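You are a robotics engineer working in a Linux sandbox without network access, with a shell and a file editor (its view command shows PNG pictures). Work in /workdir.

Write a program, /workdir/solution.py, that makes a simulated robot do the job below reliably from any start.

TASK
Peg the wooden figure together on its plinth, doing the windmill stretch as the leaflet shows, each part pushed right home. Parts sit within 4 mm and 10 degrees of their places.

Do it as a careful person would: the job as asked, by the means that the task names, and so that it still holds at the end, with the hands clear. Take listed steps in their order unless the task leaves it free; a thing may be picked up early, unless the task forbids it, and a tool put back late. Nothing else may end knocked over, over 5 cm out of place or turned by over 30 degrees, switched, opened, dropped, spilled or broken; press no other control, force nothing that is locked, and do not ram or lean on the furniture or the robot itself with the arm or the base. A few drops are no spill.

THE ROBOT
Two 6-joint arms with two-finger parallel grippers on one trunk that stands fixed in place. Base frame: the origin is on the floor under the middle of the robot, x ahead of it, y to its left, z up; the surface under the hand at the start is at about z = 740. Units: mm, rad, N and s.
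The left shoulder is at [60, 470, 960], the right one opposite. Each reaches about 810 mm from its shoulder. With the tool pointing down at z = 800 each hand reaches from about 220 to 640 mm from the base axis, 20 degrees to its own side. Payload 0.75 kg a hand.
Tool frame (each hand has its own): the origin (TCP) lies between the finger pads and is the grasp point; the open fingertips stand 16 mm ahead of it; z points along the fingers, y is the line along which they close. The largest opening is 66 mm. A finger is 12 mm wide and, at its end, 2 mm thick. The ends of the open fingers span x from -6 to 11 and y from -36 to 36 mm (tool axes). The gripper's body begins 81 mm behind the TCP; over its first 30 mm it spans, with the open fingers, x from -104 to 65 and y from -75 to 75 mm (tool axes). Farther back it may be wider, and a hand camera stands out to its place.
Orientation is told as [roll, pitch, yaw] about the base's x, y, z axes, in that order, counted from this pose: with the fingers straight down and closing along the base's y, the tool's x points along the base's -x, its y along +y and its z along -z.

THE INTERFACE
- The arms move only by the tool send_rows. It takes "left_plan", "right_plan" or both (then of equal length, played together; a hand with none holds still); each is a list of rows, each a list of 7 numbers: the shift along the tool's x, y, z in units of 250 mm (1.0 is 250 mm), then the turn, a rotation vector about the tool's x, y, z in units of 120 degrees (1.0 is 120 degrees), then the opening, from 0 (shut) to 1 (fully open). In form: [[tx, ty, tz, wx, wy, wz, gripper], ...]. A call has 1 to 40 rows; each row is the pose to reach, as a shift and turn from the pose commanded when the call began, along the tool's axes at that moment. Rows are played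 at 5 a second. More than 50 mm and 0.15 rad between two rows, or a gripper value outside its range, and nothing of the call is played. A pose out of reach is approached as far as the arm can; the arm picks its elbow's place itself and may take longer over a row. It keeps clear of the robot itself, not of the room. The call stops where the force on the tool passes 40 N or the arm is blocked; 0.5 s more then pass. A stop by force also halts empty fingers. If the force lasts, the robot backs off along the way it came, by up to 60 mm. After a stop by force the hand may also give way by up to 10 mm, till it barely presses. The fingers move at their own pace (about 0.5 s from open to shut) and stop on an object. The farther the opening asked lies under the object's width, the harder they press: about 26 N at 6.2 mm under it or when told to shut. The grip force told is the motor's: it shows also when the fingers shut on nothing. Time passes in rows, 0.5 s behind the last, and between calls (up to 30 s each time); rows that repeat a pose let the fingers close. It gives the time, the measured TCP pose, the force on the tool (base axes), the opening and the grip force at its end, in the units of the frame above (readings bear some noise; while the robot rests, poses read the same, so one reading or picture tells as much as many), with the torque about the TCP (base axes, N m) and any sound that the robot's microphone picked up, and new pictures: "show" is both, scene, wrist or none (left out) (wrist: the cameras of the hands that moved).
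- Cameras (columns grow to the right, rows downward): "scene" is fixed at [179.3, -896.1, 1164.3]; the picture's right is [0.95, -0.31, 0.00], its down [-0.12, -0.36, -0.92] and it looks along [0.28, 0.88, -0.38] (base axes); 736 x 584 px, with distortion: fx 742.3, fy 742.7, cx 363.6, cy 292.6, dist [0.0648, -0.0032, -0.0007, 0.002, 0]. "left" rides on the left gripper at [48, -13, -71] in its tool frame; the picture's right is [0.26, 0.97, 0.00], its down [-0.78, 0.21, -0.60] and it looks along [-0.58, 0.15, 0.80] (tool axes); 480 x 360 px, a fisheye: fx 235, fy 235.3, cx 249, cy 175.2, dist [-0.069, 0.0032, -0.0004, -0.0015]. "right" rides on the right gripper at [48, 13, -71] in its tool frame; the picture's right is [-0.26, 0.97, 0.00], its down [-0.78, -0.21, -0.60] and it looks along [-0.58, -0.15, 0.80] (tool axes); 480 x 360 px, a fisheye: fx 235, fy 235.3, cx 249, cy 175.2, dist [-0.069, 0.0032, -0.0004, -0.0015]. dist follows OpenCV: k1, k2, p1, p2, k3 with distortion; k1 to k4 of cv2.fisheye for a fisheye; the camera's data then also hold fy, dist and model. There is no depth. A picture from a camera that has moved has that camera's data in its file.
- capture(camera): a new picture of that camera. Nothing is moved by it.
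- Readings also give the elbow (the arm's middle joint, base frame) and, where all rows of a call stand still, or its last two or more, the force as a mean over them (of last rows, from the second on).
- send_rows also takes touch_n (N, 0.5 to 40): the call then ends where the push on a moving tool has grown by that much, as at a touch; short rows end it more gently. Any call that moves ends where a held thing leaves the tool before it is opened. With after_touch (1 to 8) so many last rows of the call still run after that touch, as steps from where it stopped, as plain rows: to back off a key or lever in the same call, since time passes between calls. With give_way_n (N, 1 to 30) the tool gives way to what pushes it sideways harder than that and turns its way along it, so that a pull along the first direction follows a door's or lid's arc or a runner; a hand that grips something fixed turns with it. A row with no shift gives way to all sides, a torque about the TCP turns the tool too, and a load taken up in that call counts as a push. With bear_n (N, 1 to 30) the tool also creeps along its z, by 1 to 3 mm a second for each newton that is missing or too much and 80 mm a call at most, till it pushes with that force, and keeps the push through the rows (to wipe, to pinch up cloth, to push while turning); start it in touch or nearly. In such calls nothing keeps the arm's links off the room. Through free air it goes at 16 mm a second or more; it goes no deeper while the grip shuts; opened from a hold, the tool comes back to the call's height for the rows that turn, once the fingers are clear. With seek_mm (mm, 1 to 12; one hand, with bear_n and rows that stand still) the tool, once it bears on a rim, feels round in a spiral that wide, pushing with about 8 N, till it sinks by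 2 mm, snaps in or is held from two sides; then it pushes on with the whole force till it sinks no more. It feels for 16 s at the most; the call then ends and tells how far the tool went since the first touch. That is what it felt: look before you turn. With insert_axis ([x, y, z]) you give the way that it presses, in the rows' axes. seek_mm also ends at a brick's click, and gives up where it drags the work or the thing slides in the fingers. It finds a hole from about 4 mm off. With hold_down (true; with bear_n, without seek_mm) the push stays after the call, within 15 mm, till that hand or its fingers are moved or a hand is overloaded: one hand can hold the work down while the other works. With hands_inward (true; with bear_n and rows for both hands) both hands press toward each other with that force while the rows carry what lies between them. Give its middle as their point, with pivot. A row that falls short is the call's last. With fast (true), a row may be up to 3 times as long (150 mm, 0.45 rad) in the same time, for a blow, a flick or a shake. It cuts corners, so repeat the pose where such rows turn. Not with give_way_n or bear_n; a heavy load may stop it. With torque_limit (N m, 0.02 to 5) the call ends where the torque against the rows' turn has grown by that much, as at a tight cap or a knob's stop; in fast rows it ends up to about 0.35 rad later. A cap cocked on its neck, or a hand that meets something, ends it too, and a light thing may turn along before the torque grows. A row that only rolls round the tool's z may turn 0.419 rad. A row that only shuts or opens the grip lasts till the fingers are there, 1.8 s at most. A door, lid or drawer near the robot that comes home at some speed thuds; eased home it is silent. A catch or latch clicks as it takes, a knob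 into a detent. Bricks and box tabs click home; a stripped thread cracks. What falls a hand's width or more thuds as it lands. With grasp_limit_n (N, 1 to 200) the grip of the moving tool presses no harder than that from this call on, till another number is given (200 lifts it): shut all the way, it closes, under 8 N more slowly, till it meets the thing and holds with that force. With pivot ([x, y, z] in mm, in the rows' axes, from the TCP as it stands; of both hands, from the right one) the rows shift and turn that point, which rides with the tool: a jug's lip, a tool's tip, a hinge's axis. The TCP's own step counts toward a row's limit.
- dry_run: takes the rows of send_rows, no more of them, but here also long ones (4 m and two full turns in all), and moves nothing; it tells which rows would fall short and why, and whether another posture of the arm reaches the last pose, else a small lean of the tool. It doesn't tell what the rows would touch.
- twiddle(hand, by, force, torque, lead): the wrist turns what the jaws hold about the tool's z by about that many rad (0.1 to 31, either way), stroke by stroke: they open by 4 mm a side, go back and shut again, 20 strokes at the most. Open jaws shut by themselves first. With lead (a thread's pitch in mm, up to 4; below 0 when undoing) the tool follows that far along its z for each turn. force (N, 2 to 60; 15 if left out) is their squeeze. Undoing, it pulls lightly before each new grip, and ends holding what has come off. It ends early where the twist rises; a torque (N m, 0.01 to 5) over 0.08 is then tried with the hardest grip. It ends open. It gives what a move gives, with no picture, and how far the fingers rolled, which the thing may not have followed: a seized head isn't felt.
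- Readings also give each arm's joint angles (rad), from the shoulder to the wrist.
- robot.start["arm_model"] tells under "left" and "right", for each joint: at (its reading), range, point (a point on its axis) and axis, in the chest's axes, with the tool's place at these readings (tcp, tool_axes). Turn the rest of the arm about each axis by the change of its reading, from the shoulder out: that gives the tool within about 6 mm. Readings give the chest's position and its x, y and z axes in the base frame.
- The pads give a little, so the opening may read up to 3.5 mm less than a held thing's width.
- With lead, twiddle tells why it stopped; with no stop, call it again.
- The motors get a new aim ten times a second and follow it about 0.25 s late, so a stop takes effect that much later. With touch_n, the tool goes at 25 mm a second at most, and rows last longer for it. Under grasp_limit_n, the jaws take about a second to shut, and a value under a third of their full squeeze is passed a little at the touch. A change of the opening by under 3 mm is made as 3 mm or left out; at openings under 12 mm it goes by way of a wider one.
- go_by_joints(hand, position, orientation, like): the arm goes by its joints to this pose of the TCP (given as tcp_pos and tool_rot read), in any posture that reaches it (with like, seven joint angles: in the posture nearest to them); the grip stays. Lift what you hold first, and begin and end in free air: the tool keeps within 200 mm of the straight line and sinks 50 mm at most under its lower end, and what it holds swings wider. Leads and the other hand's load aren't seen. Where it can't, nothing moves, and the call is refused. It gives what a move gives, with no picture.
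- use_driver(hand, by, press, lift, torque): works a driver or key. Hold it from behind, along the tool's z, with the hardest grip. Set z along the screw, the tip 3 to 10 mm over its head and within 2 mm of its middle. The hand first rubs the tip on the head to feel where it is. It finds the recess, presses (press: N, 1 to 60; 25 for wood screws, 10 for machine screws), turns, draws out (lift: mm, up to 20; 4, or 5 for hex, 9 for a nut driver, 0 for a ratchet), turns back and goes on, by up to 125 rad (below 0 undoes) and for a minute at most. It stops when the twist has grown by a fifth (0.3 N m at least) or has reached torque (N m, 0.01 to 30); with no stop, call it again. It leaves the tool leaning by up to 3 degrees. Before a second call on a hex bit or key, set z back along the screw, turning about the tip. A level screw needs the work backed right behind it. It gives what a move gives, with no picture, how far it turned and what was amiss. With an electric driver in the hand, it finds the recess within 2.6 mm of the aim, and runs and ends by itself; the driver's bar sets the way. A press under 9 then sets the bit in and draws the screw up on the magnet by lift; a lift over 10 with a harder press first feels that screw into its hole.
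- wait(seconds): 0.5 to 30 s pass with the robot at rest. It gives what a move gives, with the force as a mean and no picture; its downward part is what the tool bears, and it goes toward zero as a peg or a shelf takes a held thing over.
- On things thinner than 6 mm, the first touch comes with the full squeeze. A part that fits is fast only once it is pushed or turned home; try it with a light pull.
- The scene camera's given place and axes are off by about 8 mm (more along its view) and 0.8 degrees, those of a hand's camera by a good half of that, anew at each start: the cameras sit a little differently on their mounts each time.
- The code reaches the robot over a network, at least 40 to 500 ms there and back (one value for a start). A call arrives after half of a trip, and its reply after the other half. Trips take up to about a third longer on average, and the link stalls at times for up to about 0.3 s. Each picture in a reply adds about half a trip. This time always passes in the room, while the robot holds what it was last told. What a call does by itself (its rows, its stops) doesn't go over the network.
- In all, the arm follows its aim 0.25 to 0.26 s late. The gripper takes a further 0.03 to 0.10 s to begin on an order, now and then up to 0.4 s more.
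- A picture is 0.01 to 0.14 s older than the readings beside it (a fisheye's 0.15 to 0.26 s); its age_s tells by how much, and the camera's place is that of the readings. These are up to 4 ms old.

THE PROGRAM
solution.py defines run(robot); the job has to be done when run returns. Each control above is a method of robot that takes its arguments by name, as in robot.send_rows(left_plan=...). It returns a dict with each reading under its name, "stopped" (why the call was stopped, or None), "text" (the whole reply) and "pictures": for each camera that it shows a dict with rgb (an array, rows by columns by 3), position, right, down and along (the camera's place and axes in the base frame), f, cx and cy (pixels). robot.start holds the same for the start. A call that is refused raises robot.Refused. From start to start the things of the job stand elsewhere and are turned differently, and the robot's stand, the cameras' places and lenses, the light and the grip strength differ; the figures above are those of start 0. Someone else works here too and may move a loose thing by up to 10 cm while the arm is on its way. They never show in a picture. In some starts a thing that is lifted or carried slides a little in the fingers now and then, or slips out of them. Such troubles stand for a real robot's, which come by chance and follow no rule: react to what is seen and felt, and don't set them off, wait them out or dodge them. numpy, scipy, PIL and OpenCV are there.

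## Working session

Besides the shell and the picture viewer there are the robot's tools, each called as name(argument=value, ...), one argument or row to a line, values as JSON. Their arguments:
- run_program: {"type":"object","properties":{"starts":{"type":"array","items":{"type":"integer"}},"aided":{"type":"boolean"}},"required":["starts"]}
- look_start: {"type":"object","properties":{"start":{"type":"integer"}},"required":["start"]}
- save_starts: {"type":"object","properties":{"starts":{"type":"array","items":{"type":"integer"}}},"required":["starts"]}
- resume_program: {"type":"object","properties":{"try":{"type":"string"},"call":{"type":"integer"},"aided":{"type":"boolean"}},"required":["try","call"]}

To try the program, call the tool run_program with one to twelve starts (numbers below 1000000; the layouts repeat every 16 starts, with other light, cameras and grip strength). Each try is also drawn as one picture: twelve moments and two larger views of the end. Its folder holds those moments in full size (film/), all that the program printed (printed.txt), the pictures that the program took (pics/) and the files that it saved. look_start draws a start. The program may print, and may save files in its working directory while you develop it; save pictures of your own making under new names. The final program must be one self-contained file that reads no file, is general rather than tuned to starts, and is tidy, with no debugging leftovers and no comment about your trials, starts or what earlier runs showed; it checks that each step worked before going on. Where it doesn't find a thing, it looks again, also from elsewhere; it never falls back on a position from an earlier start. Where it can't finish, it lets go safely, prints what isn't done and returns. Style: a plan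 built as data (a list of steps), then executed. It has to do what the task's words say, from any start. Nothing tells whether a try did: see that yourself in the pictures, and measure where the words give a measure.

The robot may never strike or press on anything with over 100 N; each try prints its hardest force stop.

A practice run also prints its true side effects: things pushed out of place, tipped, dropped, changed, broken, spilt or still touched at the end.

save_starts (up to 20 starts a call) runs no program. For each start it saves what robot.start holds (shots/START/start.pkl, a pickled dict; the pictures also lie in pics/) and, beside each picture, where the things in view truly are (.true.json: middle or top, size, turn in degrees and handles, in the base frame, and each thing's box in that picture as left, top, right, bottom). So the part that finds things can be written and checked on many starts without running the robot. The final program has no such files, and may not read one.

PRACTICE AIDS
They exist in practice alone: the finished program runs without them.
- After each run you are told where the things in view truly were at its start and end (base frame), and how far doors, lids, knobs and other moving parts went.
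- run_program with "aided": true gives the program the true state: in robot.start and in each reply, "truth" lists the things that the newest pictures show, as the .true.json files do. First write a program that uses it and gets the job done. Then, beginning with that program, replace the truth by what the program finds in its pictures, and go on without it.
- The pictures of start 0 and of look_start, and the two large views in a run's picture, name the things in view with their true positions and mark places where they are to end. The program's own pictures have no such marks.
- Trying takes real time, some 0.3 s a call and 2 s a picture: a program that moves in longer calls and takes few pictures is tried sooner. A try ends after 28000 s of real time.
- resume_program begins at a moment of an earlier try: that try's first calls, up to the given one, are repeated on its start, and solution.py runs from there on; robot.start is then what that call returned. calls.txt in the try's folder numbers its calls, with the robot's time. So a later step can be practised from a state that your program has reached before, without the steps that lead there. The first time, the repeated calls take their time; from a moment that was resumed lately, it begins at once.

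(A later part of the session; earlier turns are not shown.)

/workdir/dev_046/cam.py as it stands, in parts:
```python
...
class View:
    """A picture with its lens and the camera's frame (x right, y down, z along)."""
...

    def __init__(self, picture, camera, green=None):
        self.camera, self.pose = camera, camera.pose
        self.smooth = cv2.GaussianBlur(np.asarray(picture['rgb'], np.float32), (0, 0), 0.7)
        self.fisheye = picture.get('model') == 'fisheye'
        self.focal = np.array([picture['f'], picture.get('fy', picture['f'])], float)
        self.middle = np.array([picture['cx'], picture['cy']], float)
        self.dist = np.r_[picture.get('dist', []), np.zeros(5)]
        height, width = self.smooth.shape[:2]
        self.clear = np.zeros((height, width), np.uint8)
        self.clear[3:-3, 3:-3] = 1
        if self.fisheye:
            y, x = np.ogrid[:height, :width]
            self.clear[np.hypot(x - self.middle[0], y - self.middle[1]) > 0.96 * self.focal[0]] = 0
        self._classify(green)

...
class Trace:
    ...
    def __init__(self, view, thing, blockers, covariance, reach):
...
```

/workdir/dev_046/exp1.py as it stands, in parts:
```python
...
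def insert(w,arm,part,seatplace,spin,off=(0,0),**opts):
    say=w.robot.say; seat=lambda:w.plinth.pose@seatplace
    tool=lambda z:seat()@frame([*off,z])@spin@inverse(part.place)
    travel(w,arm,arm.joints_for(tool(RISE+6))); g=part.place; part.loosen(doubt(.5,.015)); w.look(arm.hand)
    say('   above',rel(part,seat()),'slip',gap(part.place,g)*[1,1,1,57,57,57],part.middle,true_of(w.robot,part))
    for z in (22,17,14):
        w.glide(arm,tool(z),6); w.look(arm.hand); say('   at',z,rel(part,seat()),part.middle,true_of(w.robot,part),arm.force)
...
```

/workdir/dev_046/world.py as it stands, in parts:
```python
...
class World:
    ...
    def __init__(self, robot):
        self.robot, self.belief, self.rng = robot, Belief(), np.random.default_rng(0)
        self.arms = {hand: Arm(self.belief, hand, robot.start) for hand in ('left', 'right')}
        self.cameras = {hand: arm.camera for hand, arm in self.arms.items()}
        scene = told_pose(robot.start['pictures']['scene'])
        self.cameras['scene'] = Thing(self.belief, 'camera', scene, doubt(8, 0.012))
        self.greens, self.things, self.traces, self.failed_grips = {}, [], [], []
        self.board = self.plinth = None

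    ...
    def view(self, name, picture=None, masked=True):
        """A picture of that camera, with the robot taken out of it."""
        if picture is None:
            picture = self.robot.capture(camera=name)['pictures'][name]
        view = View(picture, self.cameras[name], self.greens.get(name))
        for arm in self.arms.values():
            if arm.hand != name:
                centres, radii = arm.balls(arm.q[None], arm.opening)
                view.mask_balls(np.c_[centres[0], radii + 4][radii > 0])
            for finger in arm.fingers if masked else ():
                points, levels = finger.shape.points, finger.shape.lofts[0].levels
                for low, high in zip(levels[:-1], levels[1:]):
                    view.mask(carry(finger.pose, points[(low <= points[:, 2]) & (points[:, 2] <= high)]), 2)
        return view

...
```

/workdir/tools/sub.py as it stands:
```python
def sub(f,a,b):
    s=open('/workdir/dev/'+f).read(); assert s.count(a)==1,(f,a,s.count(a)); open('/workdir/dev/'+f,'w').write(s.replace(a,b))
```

```bash
cd /workdir && grep -n "View" dev/harness.py dev/*.py | grep -v built | sort -u | head -20; sed -n 1,200p dev/harness.py
```

```text
dev/cam.py:46:class View:
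dev/find.py:232:    """Views of each of these places from the hand's camera; the belief is corrected by what they show."""
dev/harness.py:76:    wrap(View,'__init__',after=lambda r,v,p,*a:setattr(v,'picture',p))
dev/world.py:42:        view = View(picture, self.cameras[name], self.greens.get(name))
"""Development only: runs the built program with logging."""
import pickle, time, os, sys, traceback, numpy as np, cv2
import built as B
from built import *
KIND={'toy shoe':'shoe','figure shin':'shin','figure thigh':'thigh','hip block':'hip block','pegged arm':'pegged arm','figure trunk':'trunk','wristband arm':'wristband arm','figure head':'head','weighted plinth':'plinth'}
np.set_printoptions(precision=1,suppress=True,linewidth=200)
class Tap:
    def __init__(s,robot):
        s._r=robot; s.start=robot.start; s.Refused=robot.Refused; s.log=[('start',{},robot.start)]; s.last=robot.start; s.f=open('notes.txt','w'); s.goal=None; s.truth=robot.start.get('truth',[]); s.time=0; s.views=[]; s.world=None
    def __getattr__(s,name):
        def call(**k):
            r=getattr(s._r,name)(**k); s.log.append((name,k,{**r,'pictures':{n:{**p,'rgb':None} for n,p in r.get('pictures',{}).items()}})); s.last=r; s.time=r.get('time',s.time)
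            if r.get('truth'): s.truth=r['truth']
            if r.get('stopped'): s.say('   STOP',r['stopped'])
            if name=='send_rows':
                x=[l for l in r['text'].split('\n') if l and not l.startswith(('left','right','chest','time','stop'))]
                if x: s.say('   TEXT',x)
            return r
        return call
    def say(s,*a): print('[%d]'%(len(s.log)-1),*a,file=s.f,flush=True)
    def keep(s,v):
        with open('views.pkl','ab') as f: pickle.dump(v,f)
    def save(s):
        for _,_,r in s.log:
            for p in r.get('pictures',{}).values():
                p['rgb']=None
        import resource; s.say('PEAK MB',resource.getrusage(resource.RUSAGE_SELF).ru_maxrss//1024,'CPU',int(time.process_time()))
        pickle.dump(s.log,open('log.pkl','wb'))
def truth_pose(t):
    k=KIND[t['name']]; R=rot_z(np.radians(t['yaw']+90))
    p=np.array(t['centre'])-R@(SHAPES[k].centre if k!='trunk' else [38,0,0]); p[2]=t['foot_top_z'][0]
    return frame(p,R)
def overlay(view,traces,s=2):
    im=cv2.resize(np.asarray(view.picture['rgb']),None,fx=s,fy=s,interpolation=cv2.INTER_CUBIC)
    edge=cv2.resize(view.clear,None,fx=s,fy=s,interpolation=cv2.INTER_NEAREST); im[cv2.morphologyEx(edge,cv2.MORPH_GRADIENT,np.ones((2,2)))>0]=(0,160,160)
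    for t in traces:
        if t.view is not view or not len(t.points): continue
        ok=(np.abs(t.misses())<t.leeway)&(t.worth>.2)
        for u,g in zip(np.rint((view.project(carry(t.thing.pose,t.points))+.5)*s-.5).astype(int),ok):
            cv2.rectangle(im,(int(u[0]),int(u[1])),(int(u[0])+1,int(u[1])+1),(0,255,0) if g else (255,0,255),-1)
    return im
def rel(pose,seat):
    T=inverse(seat)@pose
    return np.r_[T[:3,3],np.degrees([T[0,2],T[1,2],np.arctan2(T[1,0],T[0,0])])]
def true_of(tap,part):
    c=[t for t in tap.truth if KIND.get(t['name'])==part.kind]
    if not c: return ''
    t=min(c,key=lambda t:np.linalg.norm(t['centre']-part.middle)); return 'true %s yaw%d tilt%d foot%d'%(np.array(t['centre']).astype(int),t['yaw']+90,t['tilt'],t['foot_top_z'][0])
def wrap(owner,name,before=None,after=None):
    old=getattr(owner,name)
    def new(*a,**k):
        if before: before(*a,**k)
        r=old(*a,**k)
        if after: after(r,*a,**k)
        return r
    setattr(owner,name,new)
def instrument(tap):
    os.makedirs('ov',exist_ok=True); S=dict(part=None,goal=None,press=False)
    def state(): 
        p=S['part']
        if p is None: return ''
        s='%s mid%s'%(p.kind,p.middle)
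        if S['goal']: s+=' rel%s'%rel(p.pose,S['goal']())
        elif not isinstance(p.carrier,Arm): s+=' tilt%.1f'%np.degrees(np.arccos(min(1,p.pose[2,2])))
        if isinstance(p.carrier,Arm): s+=' grip%s'%(gap(p.place,S['grip'])*[1,1,1,57,57,57])
        return s
    def absorbed(tr,self,views,*a,**k):
        if self is not tap.world.belief or S.get('quiet'): return
        for i,v in enumerate(views):
            if tap.world: tap.keep(dict(call=len(tap.log)-1,camera=[n for n,c in tap.world.cameras.items() if c is v.camera][0],picture={k:(x if k!='rgb' else cv2.imencode('.png',np.asarray(x))[1].tobytes()) for k,x in v.picture.items()},pose=v.pose,clear=np.packbits(v.clear),green=v.green,things=[(t.kind,t.pose) for t in tap.world.things]))
            cv2.imwrite('ov/%03d_%d.jpg'%(len(tap.log)-1,i),overlay(v,tr,2 if v.fisheye else 1)[...,::-1],[cv2.IMWRITE_JPEG_QUALITY,85])
        m=' '.join('%d/%d'%(t.matches(),len(t.points)) for t in tr if t.thing is S['part'])
        bad=' '.join('%s:%d/%d'%(t.thing.kind[:6],t.matches(),len(t.points)) for t in tr if t.thing is not S['part'] and len(t.points)>30 and t.matches()<.3*len(t.points))
        tap.say('   look',m,state(),true_of(tap,S['part']) if S['part'] else '','BAD '+bad if bad else '')
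    wrap(Belief,'absorb',after=absorbed)
    wrap(View,'__init__',after=lambda r,v,p,*a:setattr(v,'picture',p))
    wrap(World,'__init__',after=lambda r,w,*a:setattr(tap,'world',w))
    def taking(w,leg,*a):
        part=leg.part
        S.update(part=part,goal=None,grip=inverse(leg.spin@leg.hold.tool))
        tap.say('== take',part.kind,leg.arm.hand,'tilt',int(round(np.degrees(slant(-leg.hold.tool[:3,2])))),'flip'*int(leg.hold.risk in (2,6)),'at',tuple(int(x) for x in np.rint(carry(leg.hold.tool,[2,0,9]))),'t=%d'%tap.time,'->','seat' if leg.final else 'any' if leg.rest is None else leg.rest[:3,3])
    wrap(B,'shove',lambda w,p:(S.update(part=p.part,goal=None),tap.say('== SHOVE',p.part.kind,p.arm.hand,p.shift)))
    if os.path.exists('/workdir/dev/drops.txt'):
        odds=eval(open('/workdir/dev/drops.txt').read()); rng=np.random.default_rng(); old_travel=B.travel; done=[]
        def travel(w,arm,goal):
            k=arm.held and arm.held.kind
            if k and k not in done and len(done)<odds['most'] and rng.random()<odds.get(k,odds['any']):
                done.append(k); P=subdivided(np.array([arm.q,*route(w,arm,goal)]),10,.04); w.move(arm,P[:max(1,int(len(P)*rng.uniform(.3,.92)**2))][::-3][::-1],26)
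                tap.say('INJECT DROP',k,arm.held.middle); w.set_fingers(arm,66); w.set_fingers(arm,0); w.set_fingers(arm,0); raise Trouble('injected')
            old_travel(w,arm,goal)
        B.travel=travel
    wrap(B,'grasp',taking,lambda r,w,leg,*a:tap.say('   holds',leg.arm.opening,'grip',[x[2][leg.arm.hand+'_grip_force'] for x in tap.log[-3:] if x[0]=='send_rows']))
    wrap(B,'bring_over',lambda w,arm,goal,*a:(S.update(goal=goal),tap.say(' - bring')))
    wrap(B,'lower',lambda w,arm,*a,**k:S.update(free=arm.force),lambda r,w,arm,pose,h:tap.say('   LOWER',h,'-> %.1f'%r,mouth_from(arm.held,pose)[:2],'F',arm.force-S['free'],state()))
    wrap(World,'inch',lambda w,arm,goal,*a:S.update(q=arm.q),lambda r,w,arm,goal,*a:tap.say('   inch',gap(arm.pose,goal)*[1,1,1,57,57,57],'dq',(arm.q-S['q'])*1000,'ov%.1f'%overload(arm.q,arm.held and arm.held.kind)))
    wrap(B,'push_home',after=lambda r,*a:tap.say('   PUSH',r))
    wrap(B,'put_away',lambda *a:tap.say('PUT AWAY'))
    wrap(Job,'judge',after=lambda r,j,v,s,g:(r is None or not is_home(s.kind,r,j.seat(s))) and tap.say('   judge',s.name,None if r is None else rel(r,j.seat(s))))
    wrap(B,'let_go',lambda *a:tap.say(' - let go'),lambda r,w,*a:tap.say('   plinth',rel(w.plinth.pose,w.board.pose),true_of(tap,w.plinth)))
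    wrap(B,'find_part',after=lambda r,w,views,kind,*a:tap.say('   find',kind,'%.2f'%r[0],len(views),'views',carry(r[1],SHAPES[kind].centre),'tilt %.0f'%np.degrees(np.arccos(min(1,r[1][2,2]))),true_of(tap,Thing(None,kind,r[1]))))
    wrap(World,'reconsider',lambda w,v,*a:S.update(was=inverse(w.plinth.pose)@v[0].pose,quiet=True),lambda r,w,v,s,d:(S.update(quiet=False),r and tap.say('   RECONSIDER',len(d),gap(inverse(w.plinth.pose)@v[0].pose,S['was'])*[1,1,1,57,57,57],'%.2f %d'%w.seen(w.plinth),state())))
    wrap(B,'refit',after=lambda r,*a:tap.say('   REFIT %.2f'%r[1]))
    wrap(Job,'inspect',lambda j:tap.say('INSPECT'),lambda r,j:[tap.say('   built',s.name,rel(p.pose,j.seat(s))[:5],true_of(tap,p)) for s,p in j.built.items() if np.abs(rel(p.pose,j.seat(s))[:5]).max()>1.5])
    wrap(B,'reseat',lambda *a:tap.say('RESEAT'))
    wrap(B,'watch_neck',after=lambda r,w,arm:tap.say('   neck',rel(arm.held.pose,r)[:5],'sway',(inverse(w.plinth.pose)@r-STEPS[-1].place)[:3,3]))
    wrap(Trouble,'__init__',lambda e,m:tap.say('TROUBLE',m))
    B.print=lambda *a:(tap.say(traceback.format_exc()) if sys.exc_info()[0] not in (None,Trouble) else 0, 'trouble' in a[0] or print(*a))
    wrap(Job,'check',lambda *a:S.update(part=None,goal=None))
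    wrap(B,'plan_carry',lambda *a:S.update(t=time.process_time()),lambda r,w,part,*a:(r[0]>25 or time.process_time()-S['t']>5) and tap.say('   plan',part.kind,'%.0f'%r[0],len(r[1]),'legs','%.0fs'%(time.process_time()-S['t'])))
    return S
def named():
    N={('shape',k):v for k,v in SHAPES.items()}
    N.update({('step',i):s for i,s in enumerate(STEPS)})
    return N
def checkpoint(tap,job):
    N={id(v):k for k,v in named().items()}; N[id(tap)]=('tap',)
    job.world.traces=[]
    with open('ck_%03d.pkl'%(len(tap.log)-1+tap.first),'wb') as f:
        p=pickle.Pickler(f); p.persistent_id=lambda o:N.get(id(o)); p.dump(job)
def restore(tap,path):
    N=named(); N['tap',]=tap
    u=pickle.Unpickler(open(path,'rb')); u.persistent_load=lambda k:N[k]; job=u.load(); tap.world=job.world
    return job
def run_logged(robot):
    tap=Tap(robot); instrument(tap); tap.first=0
    wrap(Job,'check',lambda job,*a:checkpoint(tap,job))
    try:
        if os.path.exists('/workdir/dev/raw.py'): exec(open('/workdir/dev/raw.py').read(),dict(vars(B),tap=tap))
        elif robot.start.get('time',1)>0 and os.path.exists('/workdir/dev/resume.txt'):
            path=open('/workdir/dev/resume.txt').read().strip(); n=int(path[-7:-4]); tap.log+=[('skip',{},{})]*n
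            job=restore(tap,path); hook='/workdir/dev/hook.py'
            if os.path.exists(hook): exec(open(hook).read(),dict(vars(B),**dict(B=B,os=os,true_of=true_of,rel=rel,job=job,world=job.world,tap=tap)))
            else: B.survey=lambda w:0; job.work(); print([s.name for s in job.undone()])
        elif os.path.exists('/workdir/dev/hook.py'):
            world=World(tap); job=Job(world); survey(world); exec(open('/workdir/dev/hook.py').read(),dict(vars(B),**dict(B=B,os=os,true_of=true_of,rel=rel,job=job,world=world,tap=tap)))
        else: B.run(tap)
    except Exception: tap.say(traceback.format_exc()); print('FAILED')
    finally: tap.save()

def load_views(path):
    out=[]
    with open(path,'rb') as f:
        while f.peek(1):
            v=pickle.load(f); out+=v if isinstance(v,list) else [v]
    return out
```

```bash
cd /workdir && python3 - <<'EOF'
import sys; sys.path.insert(0,'tools')
from sub import sub
sub('cam.py','''    def __init__(self, picture, camera, green=None):
        self.camera, self.pose = camera, camera.pose
        self.smooth = cv2.GaussianBlur(np.asarray(picture['rgb'], np.float32), (0, 0), 0.7)''',
'''    def __init__(self, picture, camera, green=None, gain=1):
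        self.camera, self.pose = camera, camera.pose
        self.smooth = cv2.GaussianBlur(np.asarray(picture['rgb'], np.float32) * np.float32(gain), (0, 0), 0.7)''')
sub('world.py','''        self.greens, self.things, self.traces, self.failed_grips = {}, [], [], []
''','''        self.greens, self.highlights = {}, dict.fromkeys(self.cameras, 10)
        self.things, self.traces, self.failed_grips = [], [], []
''')
sub('world.py','''        """A picture of that camera, with the robot taken out of it."""''','''        """A picture of that camera, brightened if the camera is a dim one, with the robot taken out of it."""''')
sub('world.py','''        view = View(picture, self.cameras[name], self.greens.get(name))''','''        self.highlights[name] = max(self.highlights[name], np.percentile(np.mean(picture['rgb'], -1), 97))
        view = View(picture, self.cameras[name], self.greens.get(name), max(1, 150 / self.highlights[name]))''')
EOF
python3 tools/build.py; python3 tools/starttest.py 2019 2017 2032; cp dev/stub.txt solution.py; cat solution.py
```

```text
2559 lines
2019 fit 0.69 plinth 0.70 [ 0. -4.] yaw -0 [(array([ 336.,  110., 1009.]), array([27.])), (array([ 303., -184., 1083.]), array([27.]))]
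2017 fit 0.41 plinth 0.86 [13. 12.] yaw -0 [(array([344.,  82., 994.]), array([27.])), (array([ 290., -750.,  992.]), array([27.]))]
2032 fit 0.61 plinth 0.70 [-2.  5.] yaw 0 [(array([ 359.,  677., 1034.]), array([27.])), (array([ 374., -187., 1007.]), array([27.]))]
import sys; sys.path.insert(0,'/workdir/dev')
from harness import run_logged as run
```

run_program(
  starts=[163,2019,2017,2024,2041,1073,1056,1068,2028],
  aided=true,
)

```text
start 163: the program ran to its end; ended at 1199 s after 814 calls; force stops 0; side effects: none; picture: runs/053_start163/film.png
truly, at the start (base frame, mm): toy shoe middle [428.0, 56.0, 766.0], turned -14.0 degrees; toy shoe middle [351.0, -138.0, 762.0], turned -1.0 degrees; figure shin middle [391.0, 148.0, 787.0], turned -72.0 degrees; figure shin middle [604.0, -304.0, 787.0], turned -64.0 degrees; figure thigh middle [481.0, 140.0, 789.0], turned -171.0 degrees; figure thigh middle [686.0, -273.0, 789.0], turned 35.0 degrees; hip block middle [668.0, -153.0, 771.0], turned 90.0 degrees; pegged arm middle [650.0, 140.0, 821.0], turned -90.0 degrees; figure trunk middle [598.0, 50.0, 807.0], turned -90.0 degrees; wristband arm middle [660.0, -380.0, 813.0], turned -90.0 degrees; figure head middle [458.0, -281.0, 780.0], turned -66.0 degrees; massage knob middle [391.0, -740.0, 753.0], turned 90.0 degrees; massage knob middle [391.0, -680.0, 753.0], turned 90.0 degrees; massage knob middle [391.0, -800.0, 753.0], turned 90.0 degrees; massage knob middle [391.0, -620.0, 753.0], turned 90.0 degrees; machine housing middle [511.0, -710.0, 765.0], turned -90.0 degrees
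truly, at the end (base frame, mm): toy shoe middle [552.0, -158.0, 784.0], turned -88.0 degrees; toy shoe middle [552.0, -92.0, 784.0], turned -90.0 degrees; figure shin middle [566.0, -158.0, 829.0], turned -49.0 degrees; figure shin middle [566.0, -92.0, 829.0], turned 38.0 degrees; figure thigh middle [566.0, -158.0, 897.0], turned 149.0 degrees; figure thigh middle [566.0, -92.0, 897.0], turned 99.0 degrees; hip block middle [566.0, -125.0, 949.0], turned 90.0 degrees; pegged arm middle [465.0, -125.0, 839.0], turned -108.0 degrees; figure trunk middle [504.0, -125.0, 960.0], turned -90.0 degrees; wristband arm middle [466.0, -125.0, 1071.0], turned -46.0 degrees; figure head middle [408.0, -125.0, 962.0], turned -82.0 degrees; kneading disc middle [420.0, -525.0, 751.0], turned -90.0 degrees; massage knob middle [391.0, -620.0, 753.0], turned 90.0 degrees; massage knob middle [391.0, -680.0, 753.0], turned 90.0 degrees; kneading disc middle [538.0, -525.0, 751.0], turned -90.0 degrees; massage knob middle [391.0, -740.0, 753.0], turned 90.0 degrees
the figure is built

start 2019: the program ran to its end; ended at 992 s after 783 calls; force stops 0; side effects: none; picture: runs/053_start2019/film.png
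truly, at the start (base frame, mm): toy shoe middle [428.0, 56.0, 766.0], turned -14.0 degrees; toy shoe middle [351.0, -138.0, 762.0], turned -1.0 degrees; figure shin middle [391.0, 148.0, 787.0], turned -72.0 degrees; figure shin middle [604.0, -304.0, 787.0], turned -64.0 degrees; figure thigh middle [481.0, 140.0, 789.0], turned -171.0 degrees; figure thigh middle [686.0, -273.0, 789.0], turned 35.0 degrees; hip block middle [668.0, -153.0, 771.0], turned 90.0 degrees; pegged arm middle [650.0, 140.0, 821.0], turned -90.0 degrees; figure trunk middle [598.0, 50.0, 807.0], turned -90.0 degrees; wristband arm middle [660.0, -380.0, 813.0], turned -90.0 degrees; figure head middle [458.0, -281.0, 780.0], turned -66.0 degrees; weighted plinth middle [510.0, -125.0, 763.0], turned -90.0 degrees; figure kit board middle [535.0, -125.0, 778.0], turned -90.0 degrees
truly, at the end (base frame, mm): toy shoe middle [551.0, -93.0, 784.0], turned -89.0 degrees; toy shoe middle [551.0, -159.0, 784.0], turned -88.0 degrees; figure shin middle [565.0, -158.0, 829.0], turned -65.0 degrees; figure shin middle [565.0, -93.0, 829.0], turned 38.0 degrees; figure thigh middle [565.0, -158.0, 897.0], turned 144.0 degrees; figure thigh middle [565.0, -92.0, 897.0], turned 104.0 degrees; hip block middle [565.0, -125.0, 949.0], turned 89.0 degrees; pegged arm middle [465.0, -126.0, 839.0], turned -173.0 degrees; figure trunk middle [504.0, -125.0, 959.0], turned -90.0 degrees; wristband arm middle [465.0, -125.0, 1071.0], turned -47.0 degrees; figure head middle [407.0, -126.0, 961.0], turned -84.0 degrees; kneading disc middle [420.0, -525.0, 751.0], turned -90.0 degrees; massage knob middle [391.0, -620.0, 753.0], turned 90.0 degrees; massage knob middle [391.0, -680.0, 753.0], turned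 90.0 degrees; kneading disc middle [538.0, -525.0, 751.0], turned -90.0 degrees; massage knob middle [391.0, -740.0, 753.0], turned 90.0 degrees
the figure is built

start 2017: the program ran to its end; ended at 1103 s after 708 calls; force stops 0; side effects: none; picture: runs/053_start2017/film.png
truly, at the start (base frame, mm): toy shoe middle [440.0, 51.0, 766.0], turned -77.0 degrees; toy shoe middle [373.0, -437.0, 764.0], turned 177.0 degrees; figure shin middle [458.0, 124.0, 787.0], turned 134.0 degrees; figure shin middle [588.0, -378.0, 787.0], turned 146.0 degrees; figure thigh middle [369.0, 9.0, 789.0], turned -180.0 degrees; figure thigh middle [692.0, -135.0, 789.0], turned 75.0 degrees; hip block middle [617.0, -291.0, 771.0], turned -36.0 degrees; pegged arm middle [650.0, 140.0, 821.0], turned -90.0 degrees; figure trunk middle [598.0, 50.0, 807.0], turned -90.0 degrees; wristband arm middle [660.0, -380.0, 813.0], turned -90.0 degrees; figure head middle [380.0, -282.0, 780.0], turned -76.0 degrees; massage knob middle [391.0, -740.0, 753.0], turned 90.0 degrees; massage knob middle [391.0, -800.0, 753.0], turned 90.0 degrees; massage knob middle [391.0, -680.0, 753.0], turned 90.0 degrees; massage knob middle [391.0, -620.0, 753.0], turned 90.0 degrees; machine housing middle [511.0, -710.0, 765.0], turned -90.0 degrees
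truly, at the end (base frame, mm): toy shoe middle [551.0, -158.0, 784.0], turned -90.0 degrees; toy shoe middle [551.0, -92.0, 784.0], turned -88.0 degrees; figure shin middle [565.0, -158.0, 829.0], turned 149.0 degrees; figure shin middle [565.0, -92.0, 829.0], turned -156.0 degrees; figure thigh middle [566.0, -91.0, 897.0], turned 74.0 degrees; figure thigh middle [565.0, -158.0, 897.0], turned 100.0 degrees; hip block middle [566.0, -124.0, 949.0], turned 89.0 degrees; pegged arm middle [465.0, -125.0, 839.0], turned -107.0 degrees; figure trunk middle [504.0, -125.0, 959.0], turned -90.0 degrees; wristband arm middle [466.0, -125.0, 1071.0], turned -50.0 degrees; figure head middle [408.0, -125.0, 962.0], turned -156.0 degrees; kneading disc middle [420.0, -525.0, 751.0], turned -90.0 degrees; massage knob middle [391.0, -620.0, 753.0], turned 90.0 degrees; massage knob middle [391.0, -680.0, 753.0], turned 90.0 degrees; kneading disc middle [538.0, -525.0, 751.0], turned -90.0 degrees; massage knob middle [391.0, -740.0, 753.0], turned 90.0 degrees
the figure is built

start 2024: the program ran to its end; ended at 897 s after 581 calls; force stops 0; side effects: none; picture: runs/053_start2024/film.png
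truly, at the start (base frame, mm): toy shoe middle [442.0, -335.0, 766.0], turned 42.0 degrees; toy shoe middle [328.0, -414.0, 766.0], turned 110.0 degrees; figure shin middle [353.0, 108.0, 787.0], turned -47.0 degrees; figure shin middle [361.0, -343.0, 787.0], turned -69.0 degrees; figure thigh middle [462.0, 113.0, 789.0], turned -156.0 degrees; figure thigh middle [425.0, -412.0, 789.0], turned 147.0 degrees; hip block middle [615.0, -322.0, 771.0], turned -84.0 degrees; pegged arm middle [600.0, 90.0, 821.0], turned -90.0 degrees; figure trunk middle [548.0, 0.0, 807.0], turned -90.0 degrees; wristband arm middle [610.0, -430.0, 813.0], turned -90.0 degrees; figure head middle [524.0, -298.0, 780.0], turned -74.0 degrees; weighted plinth middle [460.0, -175.0, 763.0], turned -90.0 degrees; figure kit board middle [485.0, -175.0, 778.0], turned -90.0 degrees; kneading disc middle [488.0, -575.0, 751.0], turned -90.0 degrees; idler gear middle [595.0, -560.0, 750.0], turned -90.0 degrees; kneading disc middle [370.0, -575.0, 751.0], turned -90.0 degrees
truly, at the end (base frame, mm): toy shoe middle [501.0, -142.0, 784.0], turned -89.0 degrees; toy shoe middle [501.0, -208.0, 784.0], turned -90.0 degrees; figure shin middle [516.0, -208.0, 829.0], turned -27.0 degrees; figure shin middle [515.0, -141.0, 829.0], turned 119.0 degrees; figure thigh middle [516.0, -207.0, 897.0], turned -91.0 degrees; figure thigh middle [516.0, -141.0, 897.0], turned -84.0 degrees; hip block middle [516.0, -174.0, 949.0], turned 90.0 degrees; pegged arm middle [415.0, -175.0, 839.0], turned -98.0 degrees; figure trunk middle [454.0, -175.0, 959.0], turned -90.0 degrees; wristband arm middle [416.0, -175.0, 1071.0], turned 2.0 degrees; figure head middle [358.0, -175.0, 962.0],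 turned -41.0 degrees; kneading disc middle [370.0, -575.0, 751.0], turned -90.0 degrees; massage knob middle [341.0, -670.0, 753.0], turned 90.0 degrees; kneading disc middle [488.0, -575.0, 751.0], turned -90.0 degrees; massage knob middle [341.0, -730.0, 753.0], turned 90.0 degrees; idler gear middle [595.0, -560.0, 750.0], turned -90.0 degrees
the figure is built

start 2041: the program ran to its end; ended at 1184 s after 806 calls; force stops 2, the hardest at 43 N; side effects: none; picture: runs/053_start2041/film.png
truly, at the start (base frame, mm): toy shoe middle [323.0, -106.0, 766.0], turned -172.0 degrees; toy shoe middle [523.0, -206.0, 766.0], turned 146.0 degrees; figure shin middle [329.0, 115.0, 787.0], turned -3.0 degrees; figure shin middle [594.0, 5.0, 787.0], turned -5.0 degrees; figure thigh middle [486.0, 217.0, 789.0], turned 13.0 degrees; figure thigh middle [627.0, -105.0, 789.0], turned 55.0 degrees; hip block middle [600.0, -220.0, 771.0], turned -90.0 degrees; pegged arm middle [600.0, 190.0, 821.0], turned -90.0 degrees; figure trunk middle [438.0, 69.0, 789.0], turned 86.0 degrees; wristband arm middle [610.0, -330.0, 813.0], turned -90.0 degrees; figure head middle [561.0, -357.0, 780.0], turned 86.0 degrees; weighted plinth middle [460.0, -75.0, 763.0], turned -90.0 degrees; massage knob middle [341.0, -750.0, 753.0], turned 90.0 degrees; massage knob middle [341.0, -690.0, 753.0], turned 90.0 degrees; figure kit board middle [485.0, -75.0, 778.0], turned -90.0 degrees; massage knob middle [341.0, -630.0, 753.0], turned 90.0 degrees
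truly, at the end (base frame, mm): toy shoe middle [502.0, -42.0, 784.0], turned -90.0 degrees; toy shoe middle [501.0, -108.0, 784.0], turned -90.0 degrees; figure shin middle [516.0, -42.0, 829.0], turned -84.0 degrees; figure shin middle [515.0, -108.0, 829.0], turned -101.0 degrees; figure thigh middle [516.0, -42.0, 897.0], turned 57.0 degrees; figure thigh middle [516.0, -108.0, 897.0], turned 47.0 degrees; hip block middle [516.0, -74.0, 949.0], turned -90.0 degrees; pegged arm middle [416.0, -75.0, 839.0], turned -50.0 degrees; figure trunk middle [454.0, -75.0, 959.0], turned -90.0 degrees; wristband arm middle [416.0, -74.0, 1071.0], turned 8.0 degrees; figure head middle [358.0, -75.0, 962.0], turned -89.0 degrees; kneading disc middle [370.0, -475.0, 751.0], turned -90.0 degrees; massage knob middle [341.0, -570.0, 753.0], turned 90.0 degrees; massage knob middle [341.0, -630.0, 753.0], turned 90.0 degrees; kneading disc middle [488.0, -475.0, 751.0], turned -90.0 degrees; massage knob middle [341.0, -690.0, 753.0], turned 90.0 degrees
the figure is built

start 1073: the program ran to its end; ended at 1127 s after 610 calls; force stops 0; side effects: none; picture: runs/053_start1073/film.png
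truly, at the start (base frame, mm): toy shoe middle [440.0, 51.0, 766.0], turned -77.0 degrees; toy shoe middle [373.0, -437.0, 764.0], turned 177.0 degrees; figure shin middle [458.0, 124.0, 787.0], turned 134.0 degrees; figure shin middle [588.0, -378.0, 787.0], turned 146.0 degrees; figure thigh middle [369.0, 9.0, 789.0], turned -180.0 degrees; figure thigh middle [692.0, -135.0, 789.0], turned 75.0 degrees; hip block middle [617.0, -291.0, 771.0], turned -36.0 degrees; pegged arm middle [650.0, 140.0, 821.0], turned -90.0 degrees; figure trunk middle [598.0, 50.0, 807.0], turned -90.0 degrees; wristband arm middle [660.0, -380.0, 813.0], turned -90.0 degrees; figure head middle [380.0, -282.0, 780.0], turned -76.0 degrees; massage knob middle [391.0, -740.0, 753.0], turned 90.0 degrees; massage knob middle [391.0, -800.0, 753.0], turned 90.0 degrees; massage knob middle [391.0, -680.0, 753.0], turned 90.0 degrees; massage knob middle [391.0, -620.0, 753.0], turned 90.0 degrees; machine housing middle [511.0, -710.0, 765.0], turned -90.0 degrees
truly, at the end (base frame, mm): toy shoe middle [551.0, -159.0, 784.0], turned -88.0 degrees; toy shoe middle [552.0, -92.0, 784.0], turned -90.0 degrees; figure shin middle [566.0, -158.0, 829.0], turned 51.0 degrees; figure shin middle [566.0, -92.0, 829.0], turned -155.0 degrees; figure thigh middle [566.0, -91.0, 897.0], turned -169.0 degrees; figure thigh middle [566.0, -158.0, 897.0], turned 95.0 degrees; hip block middle [566.0, -124.0, 949.0], turned 90.0 degrees; pegged arm middle [466.0, -125.0, 839.0], turned -120.0 degrees; figure trunk middle [504.0, -125.0, 959.0], turned -90.0 degrees; wristband arm middle [466.0, -125.0, 1071.0], turned -56.0 degrees; figure head middle [408.0, -125.0, 962.0], turned 179.0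 degrees; kneading disc middle [420.0, -525.0, 751.0], turned -90.0 degrees; massage knob middle [391.0, -620.0, 753.0], turned 90.0 degrees; massage knob middle [391.0, -680.0, 753.0], turned 90.0 degrees; kneading disc middle [538.0, -525.0, 751.0], turned -90.0 degrees; massage knob middle [391.0, -740.0, 753.0], turned 90.0 degrees
the figure is built

start 1056: the program ran to its end; ended at 1060 s after 648 calls; force stops 0; side effects: none; picture: runs/053_start1056/film.png
truly, at the start (base frame, mm): toy shoe middle [552.0, -172.0, 766.0], turned -78.0 degrees; toy shoe middle [268.0, -378.0, 766.0], turned 139.0 degrees; figure shin middle [376.0, 76.0, 787.0], turned -172.0 degrees; figure shin middle [361.0, -364.0, 787.0], turned -10.0 degrees; figure thigh middle [309.0, 50.0, 789.0], turned -121.0 degrees; figure thigh middle [510.0, -402.0, 789.0], turned -13.0 degrees; hip block middle [516.0, -291.0, 771.0], turned 163.0 degrees; pegged arm middle [550.0, 140.0, 821.0], turned -90.0 degrees; figure trunk middle [498.0, 50.0, 807.0], turned -90.0 degrees; wristband arm middle [560.0, -380.0, 813.0], turned -90.0 degrees; figure head middle [555.0, -48.0, 780.0], turned 58.0 degrees; weighted plinth middle [410.0, -125.0, 763.0], turned -90.0 degrees; figure kit board middle [435.0, -125.0, 778.0], turned -90.0 degrees; kneading disc middle [320.0, -525.0, 751.0], turned -90.0 degrees; kneading disc middle [438.0, -525.0, 751.0], turned -90.0 degrees; idler gear middle [545.0, -510.0, 750.0], turned -90.0 degrees
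truly, at the end (base frame, mm): toy shoe middle [451.0, -158.0, 784.0], turned -90.0 degrees; toy shoe middle [452.0, -92.0, 784.0], turned -90.0 degrees; figure shin middle [465.0, -158.0, 829.0], turned -149.0 degrees; figure shin middle [466.0, -92.0, 829.0], turned 171.0 degrees; figure thigh middle [466.0, -92.0, 897.0], turned -27.0 degrees; figure thigh middle [466.0, -158.0, 897.0], turned 149.0 degrees; hip block middle [466.0, -125.0, 949.0], turned -90.0 degrees; pegged arm middle [365.0, -125.0, 839.0], turned -48.0 degrees; figure trunk middle [404.0, -125.0, 959.0], turned -90.0 degrees; figure head middle [308.0, -125.0, 961.0], turned -78.0 degrees; kneading disc middle [320.0, -525.0, 751.0], turned -90.0 degrees; massage knob middle [291.0, -620.0, 753.0], turned 90.0 degrees; kneading disc middle [438.0, -525.0, 751.0], turned -90.0 degrees; massage knob middle [291.0, -680.0, 753.0], turned 90.0 degrees; idler gear middle [545.0, -510.0, 750.0], turned -90.0 degrees; machine housing middle [411.0, -710.0, 765.0], turned -90.0 degrees
the figure is built

start 1068: the program ran to its end; ended at 1649 s after 887 calls; force stops 0; side effects: fig head on the floor; picture: runs/053_start1068/film.png
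truly, at the start (base frame, mm): toy shoe middle [591.0, -65.0, 766.0], turned -169.0 degrees; toy shoe middle [545.0, -356.0, 766.0], turned 174.0 degrees; figure shin middle [533.0, 223.0, 787.0], turned -160.0 degrees; figure shin middle [438.0, -209.0, 787.0], turned 13.0 degrees; figure thigh middle [646.0, 133.0, 789.0], turned 77.0 degrees; figure thigh middle [320.0, -151.0, 789.0], turned -16.0 degrees; hip block middle [600.0, -220.0, 771.0], turned -90.0 degrees; pegged arm middle [600.0, 190.0, 821.0], turned -90.0 degrees; figure trunk middle [488.0, 67.0, 789.0], turned 86.0 degrees; wristband arm middle [610.0, -330.0, 813.0], turned -90.0 degrees; figure head middle [319.0, -65.0, 780.0], turned -14.0 degrees; massage knob middle [341.0, -750.0, 753.0], turned 90.0 degrees; massage knob middle [341.0, -690.0, 753.0], turned 90.0 degrees; massage knob middle [341.0, -630.0, 753.0], turned 90.0 degrees; machine housing middle [461.0, -660.0, 765.0], turned -90.0 degrees; massage knob middle [341.0, -570.0, 753.0], turned 90.0 degrees
truly, at the end (base frame, mm): toy shoe middle [501.0, -108.0, 784.0], turned -87.0 degrees; toy shoe middle [502.0, -42.0, 784.0], turned -87.0 degrees; figure shin middle [515.0, -107.0, 829.0], turned 154.0 degrees; figure shin middle [516.0, -41.0, 829.0], turned -109.0 degrees; figure thigh middle [516.0, -107.0, 897.0], turned 78.0 degrees; figure thigh middle [516.0, -41.0, 897.0], turned -167.0 degrees; hip block middle [516.0, -74.0, 949.0], turned 89.0 degrees; pegged arm middle [415.0, -74.0, 839.0], turned -127.0 degrees; figure trunk middle [454.0, -74.0, 959.0], turned -90.0 degrees; wristband arm middle [416.0, -74.0, 1071.0], turned 14.0 degrees; figure head middle [325.0, -92.0, 19.0], turned 108.0 degrees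; kneading disc middle [370.0, -475.0, 751.0], turned -90.0 degrees; massage knob middle [341.0, -570.0, 753.0], turned 90.0 degrees; massage knob middle [341.0, -630.0, 753.0], turned 90.0 degrees; kneading disc middle [488.0, -475.0, 751.0], turned -90.0 degrees; massage knob middle [341.0, -690.0, 753.0], turned 90.0 degrees
not done: head

start 2028: the program ran to its end; ended at 1117 s after 851 calls; force stops 0; side effects: none; picture: runs/053_start2028/film.png
truly, at the start (base frame, mm): toy shoe middle [591.0, -65.0, 766.0], turned -169.0 degrees; toy shoe middle [545.0, -356.0, 766.0], turned 174.0 degrees; figure shin middle [533.0, 223.0, 787.0], turned -160.0 degrees; figure shin middle [438.0, -209.0, 787.0], turned 13.0 degrees; figure thigh middle [646.0, 133.0, 789.0], turned 77.0 degrees; figure thigh middle [320.0, -151.0, 789.0], turned -16.0 degrees; hip block middle [600.0, -220.0, 771.0], turned -90.0 degrees; pegged arm middle [600.0, 190.0, 821.0], turned -90.0 degrees; figure trunk middle [488.0, 67.0, 789.0], turned 86.0 degrees; wristband arm middle [610.0, -330.0, 813.0], turned -90.0 degrees; figure head middle [319.0, -65.0, 780.0], turned -14.0 degrees; weighted plinth middle [460.0, -75.0, 763.0], turned -90.0 degrees; figure kit board middle [485.0, -75.0, 778.0], turned -90.0 degrees
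truly, at the end (base frame, mm): toy shoe middle [502.0, -108.0, 784.0], turned -90.0 degrees; toy shoe middle [502.0, -42.0, 784.0], turned -88.0 degrees; figure shin middle [516.0, -108.0, 829.0], turned 138.0 degrees; figure shin middle [516.0, -42.0, 829.0], turned 74.0 degrees; figure thigh middle [516.0, -107.0, 897.0], turned 78.0 degrees; figure thigh middle [516.0, -41.0, 897.0], turned -162.0 degrees; hip block middle [516.0, -74.0, 949.0], turned 90.0 degrees; pegged arm middle [415.0, -75.0, 839.0], turned -134.0 degrees; figure trunk middle [454.0, -74.0, 959.0], turned -90.0 degrees; wristband arm middle [415.0, -74.0, 1071.0], turned 18.0 degrees; figure head middle [358.0, -75.0, 961.0], turned -86.0 degrees; kneading disc middle [370.0, -475.0, 751.0], turned -90.0 degrees; massage knob middle [341.0, -570.0, 753.0], turned 90.0 degrees; massage knob middle [341.0, -630.0, 753.0], turned 90.0 degrees; kneading disc middle [488.0, -475.0, 751.0], turned -90.0 degrees; massage knob middle [341.0, -690.0, 753.0], turned 90.0 degrees
the figure is built
```

```bash
cd /workdir; for r in runs/053_*; do echo $r $(grep -c "PUSH False" $r/notes.txt) pushfalse; grep "TROUBLE\|STOP\|RESEAT\|SHOVE" $r/notes.txt | cut -c1-170; done; grep -n "== take" runs/053_start1068/notes.txt | tail -5
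```

```text
runs/053_start1056 1 pushfalse
[42] TROUBLE the head lies otherwise than it seemed
runs/053_start1068 0 pushfalse
[134]    STOP stopped in row 31 (right hand): the held thing left the tool; the commanded pose is now the measured one
[134] TROUBLE the right arm stopped: stopped in row 31 (right hand): the held thing left the tool; the commanded pose is now the measured one
[458]    STOP stopped in row 4 (right hand): the held thing left the tool; the commanded pose is now the measured one
[458] TROUBLE the right arm stopped: stopped in row 4 (right hand): the held thing left the tool; the commanded pose is now the measured one
[726]    STOP stopped in row 7 (right hand): the held thing left the tool; the commanded pose is now the measured one
[726] TROUBLE the right arm stopped: stopped in row 7 (right hand): the held thing left the tool; the commanded pose is now the measured one
[757] TROUBLE no head is to be seen
[782] TROUBLE no head is to be seen
[807] TROUBLE no head is to be seen
[836] TROUBLE no head is to be seen
[861] TROUBLE no head is to be seen
[886] TROUBLE no head is to be seen
runs/053_start1073 1 pushfalse
runs/053_start163 0 pushfalse
[98]    STOP stopped in row 6 (right hand): the held thing left the tool; the commanded pose is now the measured one
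[98] TROUBLE the right arm stopped: stopped in row 6 (right hand): the held thing left the tool; the commanded pose is now the measured one
[500]    STOP stopped in row 6 (right hand): the held thing left the tool; the commanded pose is now the measured one
[500] TROUBLE the right arm stopped: stopped in row 6 (right hand): the held thing left the tool; the commanded pose is now the measured one
runs/053_start2017 0 pushfalse
[446]    STOP stopped in row 8 (left hand): the held thing left the tool; the commanded pose is now the measured one
[446] TROUBLE the left arm stopped: stopped in row 8 (left hand): the held thing left the tool; the commanded pose is now the measured one
[490] TROUBLE the trunk is not where it should be
runs/053_start2019 0 pushfalse
[158] TROUBLE the shoe lies badly in the hand
runs/053_start2024 1 pushfalse
runs/053_start2028 5 pushfalse
runs/053_start2041 0 pushfalse
[98] TROUBLE the shoe is not where it should be
[424]    STOP stopped in row 6 (right hand): the force on the tool passed its limit at 43 N (the readings are from after the stop); the commanded pose is now the measured
[424] TROUBLE the right arm stopped: stopped in row 6 (right hand): the force on the tool passed its limit at 43 N (the readings are from after the stop); the commanded p
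[438]    STOP stopped in row 4 (right hand): the force on the tool passed its limit at 42 N (the readings are from after the stop); the commanded pose is now the measured
[438] TROUBLE the right arm stopped: stopped in row 4 (right hand): the force on the tool passed its limit at 42 N (the readings are from after the stop); the commanded p
[476]    STOP stopped in row 4 (right hand): the held thing left the tool; the commanded pose is now the measured one
[476] TROUBLE the right arm stopped: stopped in row 4 (right hand): the held thing left the tool; the commanded pose is now the measured one
450:[545] == take pegged arm left tilt 45  at (3, 0, 63) t=906 -> seat
484:[588] == take trunk left tilt 15  at (28, 0, 56) t=974 -> [332.9  26.  756.3]
513:[625] == take trunk right tilt 55  at (25, 0, 51) t=1047 -> seat
549:[669] == take wristband arm right tilt 60  at (3, 0, 60) t=1125 -> seat
580:[709] == take head right tilt 15  at (1, 0, 22) t=1185 -> seat
```

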